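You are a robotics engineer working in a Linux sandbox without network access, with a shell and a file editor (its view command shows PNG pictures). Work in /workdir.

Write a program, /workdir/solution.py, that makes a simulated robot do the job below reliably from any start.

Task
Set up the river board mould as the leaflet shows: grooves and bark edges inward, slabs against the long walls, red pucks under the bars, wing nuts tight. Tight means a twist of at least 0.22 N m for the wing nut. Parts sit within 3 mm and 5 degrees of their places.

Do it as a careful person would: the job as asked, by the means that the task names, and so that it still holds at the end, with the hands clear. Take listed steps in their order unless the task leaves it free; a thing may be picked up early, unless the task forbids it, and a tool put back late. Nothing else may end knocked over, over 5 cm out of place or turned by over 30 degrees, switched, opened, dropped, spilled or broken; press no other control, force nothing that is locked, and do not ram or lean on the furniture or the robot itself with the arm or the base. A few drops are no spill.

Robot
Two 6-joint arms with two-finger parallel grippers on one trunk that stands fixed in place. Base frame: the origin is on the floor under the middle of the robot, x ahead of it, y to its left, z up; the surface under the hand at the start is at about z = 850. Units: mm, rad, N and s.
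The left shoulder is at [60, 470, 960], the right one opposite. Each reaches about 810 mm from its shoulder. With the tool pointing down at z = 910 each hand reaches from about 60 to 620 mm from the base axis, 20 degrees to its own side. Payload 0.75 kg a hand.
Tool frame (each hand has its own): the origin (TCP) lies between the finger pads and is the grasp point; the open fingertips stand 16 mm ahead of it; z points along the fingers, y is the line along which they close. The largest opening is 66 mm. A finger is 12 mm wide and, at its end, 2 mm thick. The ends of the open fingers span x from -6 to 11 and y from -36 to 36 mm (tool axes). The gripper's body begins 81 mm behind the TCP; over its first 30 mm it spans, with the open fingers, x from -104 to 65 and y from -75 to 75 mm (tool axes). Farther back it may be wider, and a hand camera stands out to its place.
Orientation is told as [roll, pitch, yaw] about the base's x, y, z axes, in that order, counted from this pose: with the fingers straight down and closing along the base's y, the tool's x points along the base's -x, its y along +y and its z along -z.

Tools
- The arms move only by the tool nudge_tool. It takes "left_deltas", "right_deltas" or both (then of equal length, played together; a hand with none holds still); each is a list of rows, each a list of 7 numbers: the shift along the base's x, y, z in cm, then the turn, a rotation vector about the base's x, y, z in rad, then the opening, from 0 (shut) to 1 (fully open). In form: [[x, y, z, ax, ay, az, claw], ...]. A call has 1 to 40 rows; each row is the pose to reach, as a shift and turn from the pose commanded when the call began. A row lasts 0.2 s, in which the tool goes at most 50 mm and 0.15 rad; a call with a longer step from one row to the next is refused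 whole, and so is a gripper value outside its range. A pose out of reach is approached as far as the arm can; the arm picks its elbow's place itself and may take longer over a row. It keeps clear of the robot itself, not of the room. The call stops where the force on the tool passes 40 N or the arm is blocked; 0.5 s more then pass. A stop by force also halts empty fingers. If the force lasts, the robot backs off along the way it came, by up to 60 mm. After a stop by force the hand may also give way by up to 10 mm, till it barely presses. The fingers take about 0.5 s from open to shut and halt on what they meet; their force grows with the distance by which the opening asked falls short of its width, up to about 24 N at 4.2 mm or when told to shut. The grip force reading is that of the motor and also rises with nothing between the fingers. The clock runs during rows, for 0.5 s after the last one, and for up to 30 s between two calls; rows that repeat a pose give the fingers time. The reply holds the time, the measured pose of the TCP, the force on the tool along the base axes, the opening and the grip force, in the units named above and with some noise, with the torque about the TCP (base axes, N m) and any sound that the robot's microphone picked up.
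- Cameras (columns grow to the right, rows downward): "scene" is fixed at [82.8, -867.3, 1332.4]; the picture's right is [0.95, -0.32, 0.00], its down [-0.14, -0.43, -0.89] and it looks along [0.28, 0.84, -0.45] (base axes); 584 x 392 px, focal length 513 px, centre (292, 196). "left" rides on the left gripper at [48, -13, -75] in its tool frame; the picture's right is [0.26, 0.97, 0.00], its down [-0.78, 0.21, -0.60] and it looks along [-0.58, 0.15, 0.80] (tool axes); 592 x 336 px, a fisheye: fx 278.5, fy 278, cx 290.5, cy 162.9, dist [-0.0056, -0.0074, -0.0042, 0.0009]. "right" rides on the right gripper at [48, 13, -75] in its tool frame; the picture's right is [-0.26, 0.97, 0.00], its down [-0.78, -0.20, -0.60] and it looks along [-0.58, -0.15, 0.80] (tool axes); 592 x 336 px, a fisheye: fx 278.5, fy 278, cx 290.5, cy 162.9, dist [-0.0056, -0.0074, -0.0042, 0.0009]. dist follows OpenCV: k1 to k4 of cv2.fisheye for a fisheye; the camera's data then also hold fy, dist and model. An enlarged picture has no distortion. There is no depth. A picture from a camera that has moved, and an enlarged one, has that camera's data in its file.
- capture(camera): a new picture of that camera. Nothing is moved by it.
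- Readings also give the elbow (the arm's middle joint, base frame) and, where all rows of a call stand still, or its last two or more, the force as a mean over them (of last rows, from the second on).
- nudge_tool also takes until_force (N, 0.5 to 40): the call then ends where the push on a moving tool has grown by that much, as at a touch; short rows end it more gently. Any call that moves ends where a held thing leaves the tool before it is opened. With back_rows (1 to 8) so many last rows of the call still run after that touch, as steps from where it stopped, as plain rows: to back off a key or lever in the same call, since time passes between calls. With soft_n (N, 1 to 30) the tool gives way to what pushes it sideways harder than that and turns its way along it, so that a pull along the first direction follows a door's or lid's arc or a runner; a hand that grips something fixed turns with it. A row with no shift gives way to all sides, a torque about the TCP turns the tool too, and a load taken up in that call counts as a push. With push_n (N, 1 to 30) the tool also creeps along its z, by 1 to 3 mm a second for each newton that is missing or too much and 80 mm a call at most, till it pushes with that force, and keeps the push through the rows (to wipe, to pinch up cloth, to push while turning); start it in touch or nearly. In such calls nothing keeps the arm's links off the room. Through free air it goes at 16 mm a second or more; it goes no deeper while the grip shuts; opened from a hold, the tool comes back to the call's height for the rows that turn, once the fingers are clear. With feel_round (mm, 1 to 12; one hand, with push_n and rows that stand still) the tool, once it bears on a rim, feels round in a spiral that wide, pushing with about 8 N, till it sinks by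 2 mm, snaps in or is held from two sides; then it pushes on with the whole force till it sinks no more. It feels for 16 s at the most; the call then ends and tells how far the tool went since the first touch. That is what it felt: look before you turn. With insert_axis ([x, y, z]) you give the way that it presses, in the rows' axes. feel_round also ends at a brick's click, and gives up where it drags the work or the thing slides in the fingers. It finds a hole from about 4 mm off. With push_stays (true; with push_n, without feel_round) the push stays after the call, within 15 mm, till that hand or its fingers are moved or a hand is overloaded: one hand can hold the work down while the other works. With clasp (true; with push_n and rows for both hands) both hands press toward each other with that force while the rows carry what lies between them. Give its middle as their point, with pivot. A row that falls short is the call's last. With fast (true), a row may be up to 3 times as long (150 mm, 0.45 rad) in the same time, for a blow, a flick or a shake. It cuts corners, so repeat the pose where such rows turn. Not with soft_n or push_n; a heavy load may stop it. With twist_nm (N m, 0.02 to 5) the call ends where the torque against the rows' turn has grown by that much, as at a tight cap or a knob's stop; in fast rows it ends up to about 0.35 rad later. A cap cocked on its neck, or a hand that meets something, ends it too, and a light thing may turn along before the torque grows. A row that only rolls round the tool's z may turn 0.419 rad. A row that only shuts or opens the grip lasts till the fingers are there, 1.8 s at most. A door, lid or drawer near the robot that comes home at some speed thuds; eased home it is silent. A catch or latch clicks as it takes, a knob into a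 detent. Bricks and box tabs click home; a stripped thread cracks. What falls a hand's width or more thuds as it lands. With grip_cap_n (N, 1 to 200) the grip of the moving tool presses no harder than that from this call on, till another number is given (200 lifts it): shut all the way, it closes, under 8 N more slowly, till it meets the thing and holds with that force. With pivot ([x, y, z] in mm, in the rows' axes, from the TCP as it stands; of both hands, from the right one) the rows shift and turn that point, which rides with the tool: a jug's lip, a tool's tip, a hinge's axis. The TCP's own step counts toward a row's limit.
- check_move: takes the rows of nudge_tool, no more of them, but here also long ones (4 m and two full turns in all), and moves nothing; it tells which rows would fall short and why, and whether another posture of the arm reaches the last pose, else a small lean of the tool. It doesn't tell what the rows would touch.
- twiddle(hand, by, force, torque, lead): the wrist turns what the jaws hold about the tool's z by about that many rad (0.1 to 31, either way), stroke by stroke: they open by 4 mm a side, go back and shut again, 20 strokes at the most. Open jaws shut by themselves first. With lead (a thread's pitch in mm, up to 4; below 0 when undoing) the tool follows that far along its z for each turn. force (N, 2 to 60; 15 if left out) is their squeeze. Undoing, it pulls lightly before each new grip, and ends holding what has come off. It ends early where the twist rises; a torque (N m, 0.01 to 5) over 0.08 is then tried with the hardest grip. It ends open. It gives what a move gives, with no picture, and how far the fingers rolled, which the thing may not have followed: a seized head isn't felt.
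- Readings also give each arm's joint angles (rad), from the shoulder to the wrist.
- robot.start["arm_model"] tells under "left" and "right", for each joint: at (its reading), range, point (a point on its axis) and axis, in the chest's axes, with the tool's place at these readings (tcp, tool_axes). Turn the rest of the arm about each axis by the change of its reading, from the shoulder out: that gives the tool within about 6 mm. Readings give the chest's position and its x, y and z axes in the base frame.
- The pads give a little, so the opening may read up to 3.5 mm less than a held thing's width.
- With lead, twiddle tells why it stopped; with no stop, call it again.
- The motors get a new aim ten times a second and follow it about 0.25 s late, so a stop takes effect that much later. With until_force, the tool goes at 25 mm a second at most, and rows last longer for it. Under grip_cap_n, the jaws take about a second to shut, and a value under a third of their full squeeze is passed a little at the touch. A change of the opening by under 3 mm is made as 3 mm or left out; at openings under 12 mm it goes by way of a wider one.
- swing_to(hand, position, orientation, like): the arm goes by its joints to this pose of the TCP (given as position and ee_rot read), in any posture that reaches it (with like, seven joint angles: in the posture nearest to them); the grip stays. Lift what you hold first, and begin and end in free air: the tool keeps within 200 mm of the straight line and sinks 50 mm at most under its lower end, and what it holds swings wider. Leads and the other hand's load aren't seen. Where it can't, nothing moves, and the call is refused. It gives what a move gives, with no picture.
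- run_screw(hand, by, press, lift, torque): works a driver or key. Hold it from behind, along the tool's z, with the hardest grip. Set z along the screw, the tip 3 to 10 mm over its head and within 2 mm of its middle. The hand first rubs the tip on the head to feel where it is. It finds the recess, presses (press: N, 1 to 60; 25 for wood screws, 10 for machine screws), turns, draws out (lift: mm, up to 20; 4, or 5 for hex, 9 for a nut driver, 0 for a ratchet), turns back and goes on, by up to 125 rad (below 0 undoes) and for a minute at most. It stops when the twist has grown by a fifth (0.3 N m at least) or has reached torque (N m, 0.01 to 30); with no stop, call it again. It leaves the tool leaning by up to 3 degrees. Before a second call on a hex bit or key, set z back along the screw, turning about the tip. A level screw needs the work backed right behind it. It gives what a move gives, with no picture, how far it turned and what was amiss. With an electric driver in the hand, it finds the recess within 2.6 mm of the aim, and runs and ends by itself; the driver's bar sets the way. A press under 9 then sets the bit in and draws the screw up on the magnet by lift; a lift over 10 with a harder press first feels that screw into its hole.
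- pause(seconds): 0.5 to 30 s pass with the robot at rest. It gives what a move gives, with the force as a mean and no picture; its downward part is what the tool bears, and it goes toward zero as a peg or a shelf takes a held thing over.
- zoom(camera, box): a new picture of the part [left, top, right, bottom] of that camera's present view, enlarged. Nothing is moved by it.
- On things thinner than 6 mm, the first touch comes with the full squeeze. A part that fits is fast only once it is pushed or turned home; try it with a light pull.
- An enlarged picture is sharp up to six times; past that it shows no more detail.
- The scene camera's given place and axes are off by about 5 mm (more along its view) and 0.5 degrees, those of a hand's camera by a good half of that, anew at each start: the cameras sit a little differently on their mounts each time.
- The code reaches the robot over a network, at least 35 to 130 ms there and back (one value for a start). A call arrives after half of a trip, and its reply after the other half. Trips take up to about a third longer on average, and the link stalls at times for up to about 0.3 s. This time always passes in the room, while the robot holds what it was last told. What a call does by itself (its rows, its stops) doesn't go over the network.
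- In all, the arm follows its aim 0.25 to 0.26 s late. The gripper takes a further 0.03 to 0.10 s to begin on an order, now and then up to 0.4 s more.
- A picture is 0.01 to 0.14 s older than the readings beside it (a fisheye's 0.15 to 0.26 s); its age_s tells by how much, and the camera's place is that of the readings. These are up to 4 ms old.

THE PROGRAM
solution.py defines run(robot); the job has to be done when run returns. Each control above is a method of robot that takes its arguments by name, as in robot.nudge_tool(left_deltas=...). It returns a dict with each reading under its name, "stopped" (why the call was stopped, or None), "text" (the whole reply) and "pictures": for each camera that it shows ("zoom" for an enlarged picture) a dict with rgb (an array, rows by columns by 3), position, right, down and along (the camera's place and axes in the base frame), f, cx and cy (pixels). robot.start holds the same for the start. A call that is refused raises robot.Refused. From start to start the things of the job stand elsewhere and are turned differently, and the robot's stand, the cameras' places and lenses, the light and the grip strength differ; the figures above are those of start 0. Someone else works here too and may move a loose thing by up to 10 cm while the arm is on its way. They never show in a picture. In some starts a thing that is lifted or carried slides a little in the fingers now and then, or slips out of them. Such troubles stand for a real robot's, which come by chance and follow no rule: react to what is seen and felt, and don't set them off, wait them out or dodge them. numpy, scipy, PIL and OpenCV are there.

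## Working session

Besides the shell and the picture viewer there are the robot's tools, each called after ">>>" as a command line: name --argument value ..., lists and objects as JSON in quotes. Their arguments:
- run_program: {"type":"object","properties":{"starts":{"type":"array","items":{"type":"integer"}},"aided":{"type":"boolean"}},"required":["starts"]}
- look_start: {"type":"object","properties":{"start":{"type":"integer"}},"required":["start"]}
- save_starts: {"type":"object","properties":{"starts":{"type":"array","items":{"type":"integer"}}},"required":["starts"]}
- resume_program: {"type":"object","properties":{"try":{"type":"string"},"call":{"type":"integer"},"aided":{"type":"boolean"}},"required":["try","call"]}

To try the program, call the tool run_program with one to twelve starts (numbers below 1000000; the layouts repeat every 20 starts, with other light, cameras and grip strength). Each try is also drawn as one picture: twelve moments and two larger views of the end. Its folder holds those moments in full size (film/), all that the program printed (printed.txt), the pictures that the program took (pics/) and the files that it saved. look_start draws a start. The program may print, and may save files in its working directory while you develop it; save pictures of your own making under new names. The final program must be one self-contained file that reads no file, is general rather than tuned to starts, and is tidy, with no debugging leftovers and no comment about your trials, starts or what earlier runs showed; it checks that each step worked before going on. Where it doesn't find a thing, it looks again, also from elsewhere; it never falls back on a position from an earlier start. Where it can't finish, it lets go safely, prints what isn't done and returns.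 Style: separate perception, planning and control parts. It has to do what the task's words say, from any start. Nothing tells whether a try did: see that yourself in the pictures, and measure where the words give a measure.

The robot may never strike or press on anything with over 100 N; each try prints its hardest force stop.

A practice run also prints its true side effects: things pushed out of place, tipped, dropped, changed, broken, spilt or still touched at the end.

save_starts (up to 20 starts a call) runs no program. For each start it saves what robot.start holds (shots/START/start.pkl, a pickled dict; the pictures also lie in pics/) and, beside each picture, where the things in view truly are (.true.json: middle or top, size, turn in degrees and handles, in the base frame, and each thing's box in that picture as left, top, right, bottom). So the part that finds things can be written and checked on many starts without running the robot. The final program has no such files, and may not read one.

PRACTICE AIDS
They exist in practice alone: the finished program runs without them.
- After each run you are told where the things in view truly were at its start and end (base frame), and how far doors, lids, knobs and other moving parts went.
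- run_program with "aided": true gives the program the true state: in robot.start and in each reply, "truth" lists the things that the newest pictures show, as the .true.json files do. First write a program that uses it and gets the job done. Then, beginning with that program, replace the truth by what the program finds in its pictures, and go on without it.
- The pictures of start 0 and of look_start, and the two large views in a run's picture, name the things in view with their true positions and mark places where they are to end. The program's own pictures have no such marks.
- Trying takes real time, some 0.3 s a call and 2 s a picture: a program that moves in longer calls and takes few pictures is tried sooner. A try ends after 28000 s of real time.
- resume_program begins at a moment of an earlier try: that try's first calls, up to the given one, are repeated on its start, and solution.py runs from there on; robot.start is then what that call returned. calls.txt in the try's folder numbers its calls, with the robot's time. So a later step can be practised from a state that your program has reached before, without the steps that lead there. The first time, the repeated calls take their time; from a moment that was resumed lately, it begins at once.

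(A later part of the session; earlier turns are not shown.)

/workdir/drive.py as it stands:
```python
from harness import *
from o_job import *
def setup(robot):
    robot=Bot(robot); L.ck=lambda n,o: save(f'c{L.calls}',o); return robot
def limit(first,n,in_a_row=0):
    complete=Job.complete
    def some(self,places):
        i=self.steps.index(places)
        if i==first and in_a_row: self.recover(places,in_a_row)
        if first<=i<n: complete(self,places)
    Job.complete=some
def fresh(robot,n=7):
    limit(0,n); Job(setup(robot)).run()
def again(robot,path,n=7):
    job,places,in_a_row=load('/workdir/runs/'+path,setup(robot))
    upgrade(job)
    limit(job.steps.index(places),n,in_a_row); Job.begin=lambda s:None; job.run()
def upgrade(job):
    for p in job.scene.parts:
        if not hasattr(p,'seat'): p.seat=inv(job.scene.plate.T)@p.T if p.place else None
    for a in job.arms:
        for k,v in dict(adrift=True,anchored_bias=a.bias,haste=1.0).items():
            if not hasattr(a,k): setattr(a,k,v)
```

>>> run_program --starts '[0,1,3,7,2,4,6,9]'

```text
start 0: the program crashed; ended at 0 s after 0 calls; force stops 0; side effects: none; picture: runs/046_start0/film.png
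truly, at the start (base frame, mm): long mould wall middle [527.0, 10.0, 882.0], turned -96.0 degrees; end wall middle [379.0, 487.0, 882.0], turned -62.0 degrees; clamp bar middle [390.0, -199.0, 870.0], turned -96.0 degrees; long mould wall middle [586.0, 4.0, 882.0], turned 84.0 degrees; end wall middle [566.0, 546.0, 876.0], turned -59.0 degrees; clamp bar middle [384.0, -259.0, 870.0], turned -96.0 degrees; walnut slab middle [455.0, 250.0, 874.0], turned 174.0 degrees; ash slab middle [465.0, 341.0, 874.0], turned 174.0 degrees; pressure puck middle [283.0, -309.0, 869.0], turned -96.0 degrees; wide washer middle [278.0, -361.0, 871.0], turned -96.0 degrees; pressure puck middle [353.0, -316.0, 869.0], turned -96.0 degrees; wide washer middle [347.0, -368.0, 871.0], turned -96.0 degrees; pressure puck middle [433.0, -328.0, 869.0], turned 84.0 degrees; wide washer middle [417.0, -375.0, 871.0], turned -96.0 degrees; pressure puck middle [546.0, -366.0, 869.0], turned -24.0 degrees; wide washer middle [487.0, -383.0, 871.0], turned -96.0 degrees
truly, at the end (base frame, mm): long mould wall middle [527.0, 10.0, 882.0], turned -96.0 degrees; end wall middle [379.0, 487.0, 882.0], turned -62.0 degrees; clamp bar middle [390.0, -199.0, 870.0], turned -96.0 degrees; long mould wall middle [586.0, 4.0, 882.0], turned 84.0 degrees; end wall middle [566.0, 546.0, 876.0], turned -59.0 degrees; clamp bar middle [384.0, -259.0, 870.0], turned -96.0 degrees; walnut slab middle [455.0, 250.0, 874.0], turned 174.0 degrees; ash slab middle [465.0, 341.0, 874.0], turned 174.0 degrees; pressure puck middle [283.0, -309.0, 869.0], turned -96.0 degrees; wide washer middle [278.0, -361.0, 871.0], turned -96.0 degrees; pressure puck middle [353.0, -316.0, 869.0], turned -96.0 degrees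; wide washer middle [347.0, -368.0, 871.0], turned -96.0 degrees; pressure puck middle [433.0, -328.0, 869.0], turned 84.0 degrees; wide washer middle [417.0, -375.0, 871.0], turned -96.0 degrees; pressure puck middle [546.0, -366.0, 869.0], turned -24.0 degrees; wide washer middle [487.0, -383.0, 871.0], turned -96.0 degrees
Traceback (most recent call last):
  File "solution.py", line 1, in <module>
    from drive import *
ModuleNotFoundError: No module named 'drive'

start 1: the program crashed; ended at 0 s after 0 calls; force stops 0; side effects: none; picture: runs/046_start1/film.png
truly, at the start (base frame, mm): long mould wall middle [577.0, 110.0, 882.0], turned -96.0 degrees; end wall middle [483.0, 527.0, 882.0], turned -96.0 degrees; clamp bar middle [440.0, -99.0, 870.0], turned -96.0 degrees; long mould wall middle [636.0, 104.0, 882.0], turned 84.0 degrees; end wall middle [568.0, 571.0, 882.0], turned -96.0 degrees; clamp bar middle [434.0, -159.0, 870.0], turned -96.0 degrees; walnut slab middle [505.0, 350.0, 874.0], turned 174.0 degrees; ash slab middle [515.0, 441.0, 874.0], turned 174.0 degrees; pressure puck middle [333.0, -209.0, 869.0], turned -96.0 degrees; wide washer middle [328.0, -261.0, 871.0], turned -96.0 degrees; pressure puck middle [403.0, -216.0, 869.0], turned -96.0 degrees; wide washer middle [397.0, -268.0, 871.0], turned -96.0 degrees; pressure puck middle [472.0, -223.0, 869.0], turned -96.0 degrees; wide washer middle [467.0, -275.0, 871.0], turned -96.0 degrees; pressure puck middle [577.0, -223.0, 869.0], turned -26.0 degrees; wide washer middle [537.0, -283.0, 871.0], turned -96.0 degrees
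truly, at the end (base frame, mm): long mould wall middle [577.0, 110.0, 882.0], turned -96.0 degrees; end wall middle [483.0, 527.0, 882.0], turned -96.0 degrees; clamp bar middle [440.0, -99.0, 870.0], turned -96.0 degrees; long mould wall middle [636.0, 104.0, 882.0], turned 84.0 degrees; end wall middle [568.0, 571.0, 882.0], turned -96.0 degrees; clamp bar middle [434.0, -159.0, 870.0], turned -96.0 degrees; walnut slab middle [505.0, 350.0, 874.0], turned 174.0 degrees; ash slab middle [515.0, 441.0, 874.0], turned 174.0 degrees; pressure puck middle [333.0, -209.0, 869.0], turned -96.0 degrees; wide washer middle [328.0, -261.0, 871.0], turned -96.0 degrees; pressure puck middle [403.0, -216.0, 869.0], turned -96.0 degrees; wide washer middle [397.0, -268.0, 871.0], turned -96.0 degrees; pressure puck middle [472.0, -223.0, 869.0], turned -96.0 degrees; wide washer middle [467.0, -275.0, 871.0], turned -96.0 degrees; pressure puck middle [577.0, -223.0, 869.0], turned -26.0 degrees; wide washer middle [537.0, -283.0, 871.0], turned -96.0 degrees
Traceback (most recent call last):
  File "solution.py", line 1, in <module>
    from drive import *
ModuleNotFoundError: No module named 'drive'

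start 3: the program crashed; ended at 0 s after 0 calls; force stops 0; side effects: none; picture: runs/046_start3/film.png
truly, at the start (base frame, mm): long mould wall middle [527.0, 10.0, 882.0], turned -96.0 degrees; end wall middle [433.0, 427.0, 882.0], turned -96.0 degrees; clamp bar middle [390.0, -199.0, 870.0], turned -96.0 degrees; long mould wall middle [586.0, 4.0, 882.0], turned 84.0 degrees; end wall middle [553.0, 543.0, 877.0], turned 45.0 degrees; clamp bar middle [384.0, -259.0, 870.0], turned -96.0 degrees; walnut slab middle [455.0, 250.0, 874.0], turned 174.0 degrees; ash slab middle [465.0, 341.0, 874.0], turned 174.0 degrees; pressure puck middle [283.0, -309.0, 869.0], turned -96.0 degrees; wide washer middle [278.0, -361.0, 871.0], turned -96.0 degrees; pressure puck middle [353.0, -316.0, 869.0], turned -96.0 degrees; wide washer middle [347.0, -368.0, 871.0], turned -96.0 degrees; pressure puck middle [436.0, -331.0, 869.0], turned 6.0 degrees; wide washer middle [417.0, -375.0, 871.0], turned -96.0 degrees; pressure puck middle [518.0, -349.0, 869.0], turned 44.0 degrees; wide washer middle [487.0, -383.0, 871.0], turned -96.0 degrees
truly, at the end (base frame, mm): long mould wall middle [527.0, 10.0, 882.0], turned -96.0 degrees; end wall middle [433.0, 427.0, 882.0], turned -96.0 degrees; clamp bar middle [390.0, -199.0, 870.0], turned -96.0 degrees; long mould wall middle [586.0, 4.0, 882.0], turned 84.0 degrees; end wall middle [553.0, 543.0, 877.0], turned 45.0 degrees; clamp bar middle [384.0, -259.0, 870.0], turned -96.0 degrees; walnut slab middle [455.0, 250.0, 874.0], turned 174.0 degrees; ash slab middle [465.0, 341.0, 874.0], turned 174.0 degrees; pressure puck middle [283.0, -309.0, 869.0], turned -96.0 degrees; wide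 washer middle [278.0, -361.0, 871.0], turned -96.0 degrees; pressure puck middle [353.0, -316.0, 869.0], turned -96.0 degrees; wide washer middle [347.0, -368.0, 871.0], turned -96.0 degrees; pressure puck middle [436.0, -331.0, 869.0], turned 6.0 degrees; wide washer middle [417.0, -375.0, 871.0], turned -96.0 degrees; pressure puck middle [518.0, -349.0, 869.0], turned 44.0 degrees; wide washer middle [487.0, -383.0, 871.0], turned -96.0 degrees
Traceback (most recent call last):
  File "solution.py", line 1, in <module>
    from drive import *
ModuleNotFoundError: No module named 'drive'

start 7: the program crashed; ended at 0 s after 0 calls; force stops 0; side effects: none; picture: runs/046_start7/film.png
truly, at the start (base frame, mm): long mould wall middle [577.0, -40.0, 882.0], turned -96.0 degrees; end wall middle [483.0, 377.0, 882.0], turned -96.0 degrees; clamp bar middle [440.0, -249.0, 870.0], turned -96.0 degrees; long mould wall middle [622.0, -30.0, 882.0], turned 89.0 degrees; end wall middle [591.0, 509.0, 870.0], turned -115.0 degrees; clamp bar middle [434.0, -309.0, 870.0], turned -96.0 degrees; walnut slab middle [505.0, 200.0, 874.0], turned 174.0 degrees; ash slab middle [515.0, 291.0, 874.0], turned 174.0 degrees; pressure puck middle [333.0, -359.0, 869.0], turned -96.0 degrees; wide washer middle [328.0, -411.0, 871.0], turned -96.0 degrees; pressure puck middle [403.0, -366.0, 869.0], turned -96.0 degrees; wide washer middle [397.0, -418.0, 871.0], turned -96.0 degrees; pressure puck middle [489.0, -386.0, 869.0], turned 83.0 degrees; wide washer middle [467.0, -425.0, 871.0], turned -96.0 degrees; pressure puck middle [565.0, -385.0, 869.0], turned 56.0 degrees; wide washer middle [537.0, -433.0, 871.0], turned -96.0 degrees
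truly, at the end (base frame, mm): long mould wall middle [577.0, -40.0, 882.0], turned -96.0 degrees; end wall middle [483.0, 377.0, 882.0], turned -96.0 degrees; clamp bar middle [440.0, -249.0, 870.0], turned -96.0 degrees; long mould wall middle [622.0, -30.0, 882.0], turned 89.0 degrees; end wall middle [591.0, 509.0, 870.0], turned -115.0 degrees; clamp bar middle [434.0, -309.0, 870.0], turned -96.0 degrees; walnut slab middle [505.0, 200.0, 874.0], turned 174.0 degrees; ash slab middle [515.0, 291.0, 874.0], turned 174.0 degrees; pressure puck middle [333.0, -359.0, 869.0], turned -96.0 degrees; wide washer middle [328.0, -411.0, 871.0], turned -96.0 degrees; pressure puck middle [403.0, -366.0, 869.0], turned -96.0 degrees; wide washer middle [397.0, -418.0, 871.0], turned -96.0 degrees; pressure puck middle [489.0, -386.0, 869.0], turned 83.0 degrees; wide washer middle [467.0, -425.0, 871.0], turned -96.0 degrees; pressure puck middle [565.0, -385.0, 869.0], turned 56.0 degrees; wide washer middle [537.0, -433.0, 871.0], turned -96.0 degrees
Traceback (most recent call last):
  File "solution.py", line 1, in <module>
    from drive import *
ModuleNotFoundError: No module named 'drive'

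start 2: the program crashed; ended at 0 s after 0 calls; force stops 0; side effects: none; picture: runs/046_start2/film.png
truly, at the start (base frame, mm): long mould wall middle [577.0, -40.0, 882.0], turned -96.0 degrees; end wall middle [483.0, 377.0, 882.0], turned -96.0 degrees; clamp bar middle [440.0, -249.0, 870.0], turned -96.0 degrees; long mould wall middle [636.0, -46.0, 882.0], turned 84.0 degrees; end wall middle [568.0, 421.0, 882.0], turned -96.0 degrees; clamp bar middle [434.0, -309.0, 870.0], turned -96.0 degrees; walnut slab middle [505.0, 200.0, 874.0], turned 174.0 degrees; ash slab middle [515.0, 291.0, 874.0], turned 174.0 degrees; pressure puck middle [333.0, -359.0, 869.0], turned -96.0 degrees; wide washer middle [328.0, -411.0, 871.0], turned -96.0 degrees; pressure puck middle [403.0, -366.0, 869.0], turned -96.0 degrees; wide washer middle [397.0, -419.0, 871.0], turned -96.0 degrees; pressure puck middle [507.0, -366.0, 869.0], turned -17.0 degrees; wide washer middle [467.0, -426.0, 871.0], turned -96.0 degrees; pressure puck middle [573.0, -386.0, 869.0], turned -176.0 degrees; wide washer middle [537.0, -433.0, 871.0], turned -96.0 degrees
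truly, at the end (base frame, mm): long mould wall middle [577.0, -40.0, 882.0], turned -96.0 degrees; end wall middle [483.0, 377.0, 882.0], turned -96.0 degrees; clamp bar middle [440.0, -249.0, 870.0], turned -96.0 degrees; long mould wall middle [636.0, -46.0, 882.0], turned 84.0 degrees; end wall middle [568.0, 421.0, 882.0], turned -96.0 degrees; clamp bar middle [434.0, -309.0, 870.0], turned -96.0 degrees; walnut slab middle [505.0, 200.0, 874.0], turned 174.0 degrees; ash slab middle [515.0, 291.0, 874.0], turned 174.0 degrees; pressure puck middle [333.0, -359.0, 869.0], turned -96.0 degrees; wide washer middle [328.0, -411.0, 871.0], turned -96.0 degrees; pressure puck middle [403.0, -366.0, 869.0], turned -96.0 degrees; wide washer middle [397.0, -419.0, 871.0], turned -96.0 degrees; pressure puck middle [507.0, -366.0, 869.0], turned -17.0 degrees; wide washer middle [467.0, -426.0, 871.0], turned -96.0 degrees; pressure puck middle [573.0, -386.0, 869.0], turned -176.0 degrees; wide washer middle [537.0, -433.0, 871.0], turned -96.0 degrees
Traceback (most recent call last):
  File "solution.py", line 1, in <module>
    from drive import *
ModuleNotFoundError: No module named 'drive'

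start 4: the program crashed; ended at 0 s after 0 calls; force stops 0; side effects: none; picture: runs/046_start4/film.png
truly, at the start (base frame, mm): long mould wall middle [527.0, 10.0, 882.0], turned -96.0 degrees; end wall middle [429.0, 420.0, 882.0], turned 97.0 degrees; clamp bar middle [390.0, -199.0, 870.0], turned -96.0 degrees; long mould wall middle [586.0, 4.0, 882.0], turned 84.0 degrees; end wall middle [578.0, 549.0, 860.0], turned 111.0 degrees; clamp bar middle [384.0, -259.0, 870.0], turned -96.0 degrees; walnut slab middle [455.0, 250.0, 874.0], turned 174.0 degrees; ash slab middle [465.0, 341.0, 874.0], turned 174.0 degrees; pressure puck middle [283.0, -309.0, 869.0], turned -96.0 degrees; wide washer middle [278.0, -361.0, 871.0], turned -96.0 degrees; pressure puck middle [353.0, -316.0, 869.0], turned -96.0 degrees; wide washer middle [347.0, -368.0, 871.0], turned -96.0 degrees; pressure puck middle [432.0, -326.0, 869.0], turned 169.0 degrees; wide washer middle [417.0, -375.0, 871.0], turned -96.0 degrees; pressure puck middle [529.0, -353.0, 869.0], turned 47.0 degrees; wide washer middle [487.0, -383.0, 871.0], turned -96.0 degrees
truly, at the end (base frame, mm): long mould wall middle [527.0, 10.0, 882.0], turned -96.0 degrees; end wall middle [429.0, 420.0, 882.0], turned 97.0 degrees; clamp bar middle [390.0, -199.0, 870.0], turned -96.0 degrees; long mould wall middle [586.0, 4.0, 882.0], turned 84.0 degrees; end wall middle [578.0, 549.0, 860.0], turned 111.0 degrees; clamp bar middle [384.0, -259.0, 870.0], turned -96.0 degrees; walnut slab middle [455.0, 250.0, 874.0], turned 174.0 degrees; ash slab middle [465.0, 341.0, 874.0], turned 174.0 degrees; pressure puck middle [283.0, -309.0, 869.0], turned -96.0 degrees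; wide washer middle [278.0, -361.0, 871.0], turned -96.0 degrees; pressure puck middle [353.0, -316.0, 869.0], turned -96.0 degrees; wide washer middle [347.0, -368.0, 871.0], turned -96.0 degrees; pressure puck middle [432.0, -326.0, 869.0], turned 169.0 degrees; wide washer middle [417.0, -375.0, 871.0], turned -96.0 degrees; pressure puck middle [529.0, -353.0, 869.0], turned 47.0 degrees; wide washer middle [487.0, -383.0, 871.0], turned -96.0 degrees
Traceback (most recent call last):
  File "solution.py", line 1, in <module>
    from drive import *
ModuleNotFoundError: No module named 'drive'

start 6: the program crashed; ended at 0 s after 0 calls; force stops 0; side effects: none; picture: runs/046_start6/film.png
truly, at the start (base frame, mm): long mould wall middle [527.0, 60.0, 882.0], turned -96.0 degrees; end wall middle [433.0, 477.0, 882.0], turned -96.0 degrees; clamp bar middle [390.0, -149.0, 870.0], turned -96.0 degrees; long mould wall middle [586.0, 54.0, 882.0], turned 84.0 degrees; end wall middle [480.0, 610.0, 860.0], turned -94.0 degrees; clamp bar middle [384.0, -209.0, 870.0], turned -96.0 degrees; walnut slab middle [455.0, 300.0, 874.0], turned 174.0 degrees; ash slab middle [465.0, 391.0, 874.0], turned 174.0 degrees; pressure puck middle [283.0, -259.0, 869.0], turned -96.0 degrees; wide washer middle [278.0, -311.0, 871.0], turned -96.0 degrees; pressure puck middle [353.0, -266.0, 869.0], turned -96.0 degrees; wide washer middle [347.0, -318.0, 871.0], turned -96.0 degrees; pressure puck middle [422.0, -273.0, 869.0], turned -96.0 degrees; wide washer middle [417.0, -326.0, 871.0], turned -96.0 degrees; pressure puck middle [534.0, -277.0, 869.0], turned -113.0 degrees; wide washer middle [487.0, -333.0, 871.0], turned -96.0 degrees
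truly, at the end (base frame, mm): long mould wall middle [527.0, 60.0, 882.0], turned -96.0 degrees; end wall middle [433.0, 477.0, 882.0], turned -96.0 degrees; clamp bar middle [390.0, -149.0, 870.0], turned -96.0 degrees; long mould wall middle [586.0, 54.0, 882.0], turned 84.0 degrees; end wall middle [480.0, 610.0, 860.0], turned -94.0 degrees; clamp bar middle [384.0, -209.0, 870.0], turned -96.0 degrees; walnut slab middle [455.0, 300.0, 874.0], turned 174.0 degrees; ash slab middle [465.0, 391.0, 874.0], turned 174.0 degrees; pressure puck middle [283.0, -259.0, 869.0], turned -96.0 degrees; wide washer middle [278.0, -311.0, 871.0], turned -96.0 degrees; pressure puck middle [353.0, -266.0, 869.0], turned -96.0 degrees; wide washer middle [347.0, -318.0, 871.0], turned -96.0 degrees; pressure puck middle [422.0, -273.0, 869.0], turned -96.0 degrees; wide washer middle [417.0, -326.0, 871.0], turned -96.0 degrees; pressure puck middle [534.0, -277.0, 869.0], turned -113.0 degrees; wide washer middle [487.0, -333.0, 871.0], turned -96.0 degrees
Traceback (most recent call last):
  File "solution.py", line 1, in <module>
    from drive import *
ModuleNotFoundError: No module named 'drive'

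start 9: the program crashed; ended at 0 s after 0 calls; force stops 0; side effects: none; picture: runs/046_start9/film.png
truly, at the start (base frame, mm): long mould wall middle [527.0, 10.0, 882.0], turned -96.0 degrees; end wall middle [433.0, 427.0, 882.0], turned -96.0 degrees; clamp bar middle [390.0, -199.0, 870.0], turned -96.0 degrees; long mould wall middle [586.0, 4.0, 882.0], turned 84.0 degrees; end wall middle [518.0, 471.0, 882.0], turned -96.0 degrees; clamp bar middle [384.0, -259.0, 870.0], turned -96.0 degrees; walnut slab middle [455.0, 250.0, 874.0], turned 174.0 degrees; ash slab middle [465.0, 341.0, 874.0], turned 174.0 degrees; pressure puck middle [283.0, -309.0, 869.0], turned -96.0 degrees; wide washer middle [278.0, -361.0, 871.0], turned -96.0 degrees; pressure puck middle [353.0, -316.0, 869.0], turned -96.0 degrees; wide washer middle [347.0, -368.0, 871.0], turned -96.0 degrees; pressure puck middle [422.0, -323.0, 869.0], turned -96.0 degrees; wide washer middle [417.0, -375.0, 871.0], turned -96.0 degrees; pressure puck middle [540.0, -405.0, 869.0], turned 65.0 degrees; wide washer middle [487.0, -383.0, 871.0], turned -96.0 degrees
truly, at the end (base frame, mm): long mould wall middle [527.0, 10.0, 882.0], turned -96.0 degrees; end wall middle [433.0, 427.0, 882.0], turned -96.0 degrees; clamp bar middle [390.0, -199.0, 870.0], turned -96.0 degrees; long mould wall middle [586.0, 4.0, 882.0], turned 84.0 degrees; end wall middle [518.0, 471.0, 882.0], turned -96.0 degrees; clamp bar middle [384.0, -259.0, 870.0], turned -96.0 degrees; walnut slab middle [455.0, 250.0, 874.0], turned 174.0 degrees; ash slab middle [465.0, 341.0, 874.0], turned 174.0 degrees; pressure puck middle [283.0, -309.0, 869.0], turned -96.0 degrees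; wide washer middle [278.0, -361.0, 871.0], turned -96.0 degrees; pressure puck middle [353.0, -316.0, 869.0], turned -96.0 degrees; wide washer middle [347.0, -368.0, 871.0], turned -96.0 degrees; pressure puck middle [422.0, -323.0, 869.0], turned -96.0 degrees; wide washer middle [417.0, -375.0, 871.0], turned -96.0 degrees; pressure puck middle [540.0, -405.0, 869.0], turned 65.0 degrees; wide washer middle [487.0, -383.0, 871.0], turned -96.0 degrees
Traceback (most recent call last):
  File "solution.py", line 1, in <module>
    from drive import *
ModuleNotFoundError: No module named 'drive'
```

```bash
cd /workdir; cat tmp/stub.py; echo ------; cat tmp/t_upset.py; echo ------; wc -l src/*.py; ls runs | tail -30
```

```text
import sys; sys.path.insert(0,"/workdir")
from drive import *
def run(robot): fresh(robot,7)
------
from drive import *
def upset(job,kind,angle,seed):
    sc=job.scene; place=next(p for s in job.steps for p in s if p.kind is kind)
    for part in sorted(job.loose(kind),key=lambda p:norm(p.at-sc.plate.at)):
        start=Planner(sc,kind,[place],24*(kind is LONG))._start(Relief(sc.board,sc.parts),part)
        relief=Relief(sc.board,[p for p in sc.parts if p is not part]); flat=stopovers(sc,part); c=kind.shape.corners
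        flat=flat[flat[:,2,3]<sc.plate.at[2]+2]
        side=(1,-1)[seed%2]
        poses=lifted(flat@turned(np.eye(4),rot(EX*side*angle*DEG),EY*side*(side*c[:,1]).min()),0 if kind is LONG else 4)
        if kind is LONG: poses=poses[np.abs(apply(inv(sc.plate.T),poses[:,:3,3])[:,1])<60]
        for choice in np.argsort(start.costs)[:30]:
            move=Move(part,sc.hands,start,choice,None,poses,0)
            if np.isfinite(start.costs[choice]) and np.isfinite(tool_costs(move.hand,relief,kind,poses@move.grasp,15,np.full(len(poses),move.width+5),leeway=1)[0]).any():
                trace('=== upsetting',kind.name)
                try: job.worker.pick(move); job.worker.put(None,poses)
                except Setback as s: trace('!!!',s); job.lost=[part]
                return
    trace('=== cannot upset')
def run(robot):
    start=int(os.getcwd().split('start')[-1])
    job=Job(setup(robot)); job.begin()
    kind,angle={0:(LONG,48),1:(LONG,48),3:(LONG,48),7:(LONG,48),2:(CLAMP,67),4:(CLAMP,67),6:(WALNUT_SLAB,69),9:(WALNUT_SLAB,69)}[start]
    upset(job,kind,angle,start//2)
    places=next(s for s in job.steps if s[0].kind is kind)
    job.recover(places,1)
    trace('=== state',[(p.name,p.T[2,:3].round(2)) for p in job.loose(kind)])
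    if kind is LONG: job.complete(places)
    else:
        for _ in range(3):
            bad=[p for p in job.loose(kind) if is_upset(kind,p.T)]
            move=bad and Planner(job.scene,kind,places[:1],0).righting()
            trace('=== righting',bool(bad),bool(move))
            if not move: break
            try: job.worker.pick(move); job.worker.put(None,move.stopover)
            except Setback as s: trace('!!!',s); job.lost=[move.part]
            job.recover(places,1)
    trace('=== state',[(p.name,p.T[2,:3].round(2)) for p in job.scene.parts if p.kind is kind])
    job.finish()
------
   101 src/a_geometry.py
   187 src/b_shapes.py
   167 src/c_parts.py
   270 src/d_vision.py
    13 src/devlog.py
   101 src/e_arm.py
   273 src/f_scene.py
   259 src/g_search.py
   179 src/h_space.py
   408 src/i_plan.py
   250 src/j_motion.py
    63 src/k_survey.py
   424 src/l_work.py
   151 src/m_refind.py
    94 src/n_nuts.py
   193 src/o_job.py
  3133 total
043_start83
043_start85
043_start87
043_start88
043_start90
043_start91
043_start93
043_start95
043_start96
043_start99
044_start100
044_start101
044_start104
044_start106
044_start107
044_start109
044_start110
044_start112
044_start113
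044_start114
044_start117
044_start118
046_start0
046_start1
046_start2
046_start3
046_start4
046_start6
046_start7
046_start9
```

```bash
cd /workdir; cat src/m_refind.py; cat src/o_job.py
```

```text
from l_work import *
# ======================================================================================
# Control 4: looking for parts that have gone astray
# ======================================================================================


SURE_SUPPORT = 0.75


def best_of(results):
    """Of pairs of a support and a body, the one that is best borne out."""
    return max(results, key=lambda result: result[0], default=(0, None))


class Finder:
    def __init__(self, worker):
        self.worker, self.scene, self.plate = worker, worker.scene, worker.plate
        self.best_supports = {}

    def look(self, target, distance, yaw, arm=None):
        """A wide picture of a point, by the given arm or else by the nearer one."""
        arm = arm or min(self.worker.arms.values(), key=lambda arm: norm(arm.chain.shoulder - target) + 80 * arm.parked)
        goals = viewpoints(arm.hand, target, distance, yaw * DEG)
        if not goals:
            return []
        self.worker.travel(arm, goals[0], FULL_OPENING)
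        shot = self.worker.glance(arm)
        for part, support in self.worker.supports.items():
            self.best_supports[part] = max(support, self.best_supports.get(part, 0))
        return [shot]

    def strays(self):
        """The loose parts that the looks since the last call should have shown, and didn't."""
        supports, self.best_supports = self.best_supports, {}
        return self.worker.missed(supports)

    def relocate(self, shots):
        """Seek the mould anew: by a long wall that stands on it, or else by the bare plate."""
        walls = [part for part in self.scene.parts if part.kind is LONG and part.place]
        region = np.c_[circle(160, 16, self.plate.at[:2]), np.zeros(16)]
        poses = [body.T @ pose(R=rot_z(turn)) @ inv(wall.seat) for wall in walls[:1] for turn in (0, np.pi)
                 for body in seek(LONG, shots, region, [self.plate.at[2]], [], 2)] or [find_plate(shots, self.plate.at[2])[1]]
        poses = [T @ pose(R=rot_z(np.pi * (T[:3, 0] @ self.plate.T[:3, 0] < 0))) for T in poses]
        self.scene.move_plate(min(poses, key=lambda T: norm(T[:3, 3] - self.plate.at)))

    def check_mould(self):
        """Look the mould over, as it may have been pushed. Returns whether it was found."""
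        shots = []
        for size, yaw, least in ((4, 0, 0.6), (8, 80, 0.6), (8, -50, 0.55), (12, 30, 0.5), (12, -80, 0.45), (8, 0, 0.45)):
            self.worker.jostled(size)
            shots += self.look(self.plate.at, 300, yaw)
            trace('   mould', round(self.worker.mould_support(), 2))
            if self.worker.mould_support() > least:
                self.worker.mould_checked = True
                return True
            if len(shots) > 1 and self.worker.mould_support() < 0.4:
                self.relocate([shot.refresh() for shot in shots])
        return False

    def levels(self, kind, region):
        """The heights that a part may lie on within a region."""
        board = self.scene.board[2, 3] + BOARD_TOP
        low, high = region.min(0), region.max(0)
        heights = self.worker.relief().at(box_corners(np.linspace(low[0], high[0], 40), np.linspace(low[1], high[1], 40), (0,)))
        mould = [self.plate.at[2] + z for z in (0, SLAB_HEIGHT, LONG_WALL[2], BAR_TOP, TABLE_TOP)]
        return [board + h for h in kind.heights] + [z for z in mould if (np.abs(heights - z) < 1.5).mean() > 0.004]

    def take_in(self, body, kind, shots):
        part = add_found(self.scene, kind, body.T)
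        trace('   found', part.name, part.at, heading(part.T[:3, 0]) / DEG, part.T[:3, 2])
        for shot in shots:
            fit = self.worker.fitted(shot, part)[0]
            if fit.support()[0] > 0.45:
                self.scene.accept(fit)
        return part

    def where_it_fell(self, kind, T, shots):
        """The poses that a part may have come to after a fall from T, and how well the shots bear them out."""
        relief, random, results = self.worker.relief(), np.random.default_rng(0), []
        for scatter in np.linspace(0, 1, 24):
            step = random.normal(size=6) * scatter * [10, 10, 0, 0, 0, 8 / kind.shape.radius]
            rolled = turned(T, rot(T[:3, 0] * random.choice([0, 0, 0, 1, -1]) * np.pi / 2), apply(T, kind.shape.centre))
            results.append(tried(kind, fallen(kind, stepped(rolled, step), relief), shots, self.scene.parts, 3))
        return [(support, body) for support, body in results if apart(body, self.scene.parts)]

    def where_it_shows(self, kind, region, shots):
        """The poses within a region in which the shots may show a part, and how well they bear them out."""
        relief, others, results = self.worker.relief(), list(self.scene.parts), []

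        def borne(T):
            points = apply(T, kind.shape.cloud)
            return relief.rise(points, 3) > -5 and relief.at(points).min() < points[:, 2].min() + 8

        for upset in (False, True)[:1 + (kind in LONG_PARTS)]:
            if best_of(results)[0] < SURE_SUPPORT:
                bodies = seek(kind, shots, region, self.levels(kind, region), others, 2, 0.35, borne, upset)
                results += [(tried(kind, body.T, shots, others, 1)[0], body) for body in bodies]
                for body in bodies:
                    if upset:
                        poses = [turned(body.T, rot_z(yaw), apply(body.T, kind.shape.centre)) for yaw in (0, np.pi)]
                        results += [tried(kind, fallen(kind, T, relief), shots, others, 1) for T in poses]
                    elif best_of(results)[0] < SURE_SUPPORT:
                        results += self.where_it_fell(kind, body.T, shots)
        return [(support, body) for support, body in results if apart(body, others)]

    def where_it_belongs(self, kind, places, shots, poses=()):
        """The poses that a part may have in the places, and any others given, and how well the shots bear them out."""
        poses = [*poses, *(T for place in places for T in place.poses(self.plate.T)[:12 if kind is NUT else 1])]
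        results = [tried(kind, T, shots, self.scene.parts, 0.5) for T in poses]
        return [(support + 0.1, body) for support, body in results]

    def refind(self, lost, vacant, leniency=0.0):
        """Look for a part round where it was last known to be. Returns it, if it is found."""
        kind, centre = lost.kind, apply(lost.T, lost.shape.centre)
        self.scene.remove(lost)
        centre[2] = self.worker.relief().at(centre) + 10
        region = np.c_[circle(135, 16, centre[:2]), np.zeros(16)]
        near = [place for place in vacant if place.kind is kind and norm((self.plate.T @ place.T - lost.T)[:2, 3]) < 45]
        shots, distance, seats = [], 330 if kind.shape.big else 260, lost.T @ slips(lost) if lost.place else []
        for looks, least in (([(0, 0, 0), (0, 0, 80)], 0.7), ([(60, 70, 0), (-70, 60, -70), (-60, -70, 0), (70, -60, 70)], 0.55)):
            shots += [shot for x, y, yaw in looks for shot in self.look(centre + [x, y, 0], distance, yaw)]
            shots = [shot.refresh() for shot in shots]
            results = self.where_it_belongs(kind, near, shots, seats)
            if best_of(results)[0] < SURE_SUPPORT + 0.15:
                results += self.where_it_shows(kind, region, shots)
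            if best_of(results)[0] < SURE_SUPPORT:
                results += self.where_it_fell(kind, lost.T, shots)
            support, body = best_of(results)
            trace('   refind', sorted(round(r[0], 2) for r in results)[-6:])
            if support > least - leniency:
                found = self.take_in(body, kind, shots)
                found.setbacks = lost.setbacks
                return found
        return None

    def sweep(self, vacant, attempt):
        """Look over the mould and the whole board for a part that the vacant places lack. Returns it,
        if it is found and a closer look bears it out."""
        kind, region = vacant[0].kind, apply(self.scene.board, box_corners((-720, 560), (-130, 260), (0,)))
        shots = [shot for yaw in (0, 80) for shot in self.look(self.plate.at, 280, yaw - 25 * attempt)]
        for arm, least in zip(reversed(self.worker.arms.values()), (0.7, 0.55 - 0.08 * attempt)):
            for x, y, distance, yaw in BOARD_LOOKS[arm.hand.name]:
                target = apply(self.scene.board, (x + 30 * attempt, y - 25 * attempt, 0))
                shots += self.look(target, distance - 40, yaw + 25 * attempt, arm)
            shots = [shot.refresh() for shot in shots]
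            support, body = best_of(self.where_it_belongs(kind, vacant, shots) + self.where_it_shows(kind, region, shots))
            trace('   sweep', round(support, 2))
            found = support > least and self.refind(add_found(self.scene, kind, body.T), vacant, 0.08 * attempt)
            if found:
                return found
        return None
from n_nuts import *
# ======================================================================================
# The job
# ======================================================================================

MOST_SETBACKS, MOST_ACTIONS = 14, 60
PLACE_SHIFT, PLACE_TURN = 3.0, 5 * DEG


class Unfinished(Exception):
    """The job can't be taken any further."""


class Job:
    def __init__(self, robot):
        self.robot, self.scene, self.steps = robot, Scene(robot.start), leaflet()
        self.arms = [Arm(robot, self.scene, hand) for hand in self.scene.hands]
        self.worker = self.finder = None
        self.at_mould, self.lost = False, []

    def begin(self):
        Survey(self.scene, self.arms).run()
        self.worker = Worker(self.scene, self.arms)
        self.finder = Finder(self.worker)

    def occupant(self, place):
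        return next((part for part in self.scene.parts if part.place is place), None)

    def vacant(self, places):
        return [place for place in places if not self.occupant(place)]

    def loose(self, kind):
        return [part for part in self.scene.parts if part.kind is kind and not part.place]

    def adopt(self, part, places):
        """Take a part that was found again as placed, if it lies in one of the places."""
        for place in places:
            step = misplacement(self.scene.plate.T, part, place)
            step[:3] -= place.offset * np.clip(step[:3] @ place.offset / max(place.offset @ place.offset, 1), 0, 1.3)
            most_turn = PLACE_TURN if part.shape.big else 12 * DEG
            if place.kind is part.kind and norm(step[:3]) < PLACE_SHIFT and norm(step[3:]) < most_turn:
                self.scene.fix(part, self.scene.plate, place, part.T, WAYS[part.kind].play)

    def search(self, vacant):
        """Find a part for one of the vacant places, where none is known of."""
        found = next(filter(None, (self.finder.sweep(vacant, attempt) for attempt in range(3))), None)
        if not found:
            raise Unfinished(f'no {vacant[0].kind.name} was found')
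        self.adopt(found, vacant)

    def bring(self, vacant):
        """Make one move that takes a part to, or nearer to, one of the vacant places."""
        kind = vacant[0].kind
        vacant = [place for place in vacant if place.kind is kind]
        if not self.loose(kind):
            return self.search(vacant)
        move = plan_move(self.scene, vacant)
        if move is None:
            trace('   no plan')
            raise Lost(self.loose(kind)[0])
        trace('=== move', move.part.name, move.hand.name, 'place' if move.place else 'stop', round(move.cost, 1), move.point, 'lean', round(np.arccos(-(move.part.T @ move.grasp)[2, 2]) / DEG))
        try:
            self.worker.pick(move)
            self.at_mould = bool(move.place)
            self.worker.put(move.place, move.stopover)
        except Setback as setback:
            move.part.setbacks += 1
            self.lost += [move.part] if isinstance(setback, Stopped) else []
            raise

    def advance(self, places):
        """Do the next thing that a step of the leaflet still needs. Returns False if it needs nothing."""
        mould, self.at_mould = self.scene.plate.T, True
        for part in filter(None, map(self.occupant, places)):
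            allowed = min(1.8 + 0.25 * part.place.retouches, PLACE_SHIFT)
            if part.kind in SLABS and slab_gaps(mould, part).max() > allowed - 0.3:
                part.place.retouches += 1
                self.worker.push(part)
                return True
            if part.kind is PUCK and norm(misplacement(mould, part, part.place)[:2]) > allowed:
                part.place.retouches += 1
                self.scene.free(part)
            if part.kind is NUT and not part.tight:
                Screwing(self.worker, part).run()
                return True
        vacant, self.at_mould = self.vacant(places), False
        if vacant:
            self.bring(vacant)
        return bool(vacant)

    def unload(self, gently):
        """Get both hands empty and clear. A held part is set down properly if it can be seen in the
        fingers, and else let go of where it was taken from."""
        worker = self.worker
        for arm in self.arms:
            if not arm.parked:
                arm.relax()
        arm = worker.loaded_arm()
        if arm:
            part = arm.hand.part
            self.lost.append(part)
            if arm.hand.opening < 1 or worker.on_stud(part):
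                worker.drop(arm)
            else:
                arm.rise(worker.hover_height(arm, arm.hand.tool, None, 15))
                if gently and worker.holds(arm) and worker.observe(arm, part, 3):
                    worker.put(None, stopovers(self.scene, part))
                    self.lost = [other for other in self.lost if other is not part]
                else:
                    worker.put_back(arm)
        for arm in self.arms:
            if not arm.parked:
                arm.rise(worker.hover_height(arm, arm.hand.tool, None, 15))

    def recover(self, places, in_a_row):
        """Clear up after a setback, and find what was lost or moved in it."""
        self.worker.jostled(1.5)
        self.unload(in_a_row < 3 and self.scene.plate not in self.lost)
        if self.at_mould and not self.finder.check_mould():
            raise Unfinished('the mould was not found again')
        self.at_mould = False
        self.finder.strays()
        for _ in range(2):
            for part in self.lost:
                if part in self.scene.parts and part is not self.scene.plate:
                    found = self.finder.refind(part, self.vacant(places))
                    if found:
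                        self.adopt(found, self.vacant(places))
            self.lost = self.finder.strays()
        self.lost = []

    def complete(self, places):
        """Do one step of the leaflet."""
        count = in_a_row = 0
        for _ in range(MOST_ACTIONS):
            checkpoint('s', (self, places, in_a_row))
            try:
                if in_a_row:
                    self.recover(places, in_a_row)
                    in_a_row = 0
                elif not self.advance(places):
                    return
            except Unfinished:
                raise
            except Exception as setback:
                trace('!!! SETBACK', setback, '' if isinstance(setback, Setback) else 'CRASH' + __import__('traceback').format_exc())
                print(f'Setback in step {self.steps.index(places) + 2}: {setback}')
                self.lost += [setback.part] if isinstance(setback, Lost) else []
                count, in_a_row = count + 1, in_a_row + 1
                if count > MOST_SETBACKS:
                    break
        raise Unfinished(f'the {places[0].kind.name} would not go in place')

    def faults(self):
        """What isn't as the leaflet shows."""
        for place in itertools.chain(*self.steps):
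            part = self.occupant(place)
            step = part and misplacement(self.scene.plate.T, part, place)
            if not part or norm(step[:3]) > PLACE_SHIFT or norm(step[3:]) > PLACE_TURN:
                yield f'{place.kind.name} not in its place'
            elif part.kind is NUT and not part.tight:
                yield 'wing nut not tight'

    def finish(self):
        """Leave the hands empty and clear, after a last look at the mould."""
        self.unload(False)
        for yaw in (0, 80):
            self.finder.look(self.scene.plate.at, 300, yaw)
        for arm in self.arms:
            if not arm.parked:
                self.worker.park(arm)

    def run(self):
        try:
            self.begin()
            for places in self.steps:
                self.complete(places)
        except Exception as reason:
            trace('CRASH', __import__('traceback').format_exc())
            print('Stopped:', reason)
        for _ in range(3 if self.worker else 0):
            try:
                self.finish()
                break
            except Exception as reason:
                print('While clearing up:', reason)
        faults = sorted(set(self.faults()))
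        trace('FINAL', faults, *[f'\n   FINAL {p.name} {misplacement(self.scene.plate.T, p, p.place) * [1, 1, 1, 57, 57, 57]}' for p in self.scene.parts if p.place])
        print(f'Not done: {"; ".join(faults)}.' if faults else 'The mould is set up.')


def run(robot):
    Job(robot).run()
```

```bash
cd /workdir; sed -i '1i import sys; sys.path.insert(0,"/workdir")' tmp/t_upset.py; cp tmp/t_upset.py solution.py; python3 -c "
import solution; print('ok')"
```

```text
ok
```

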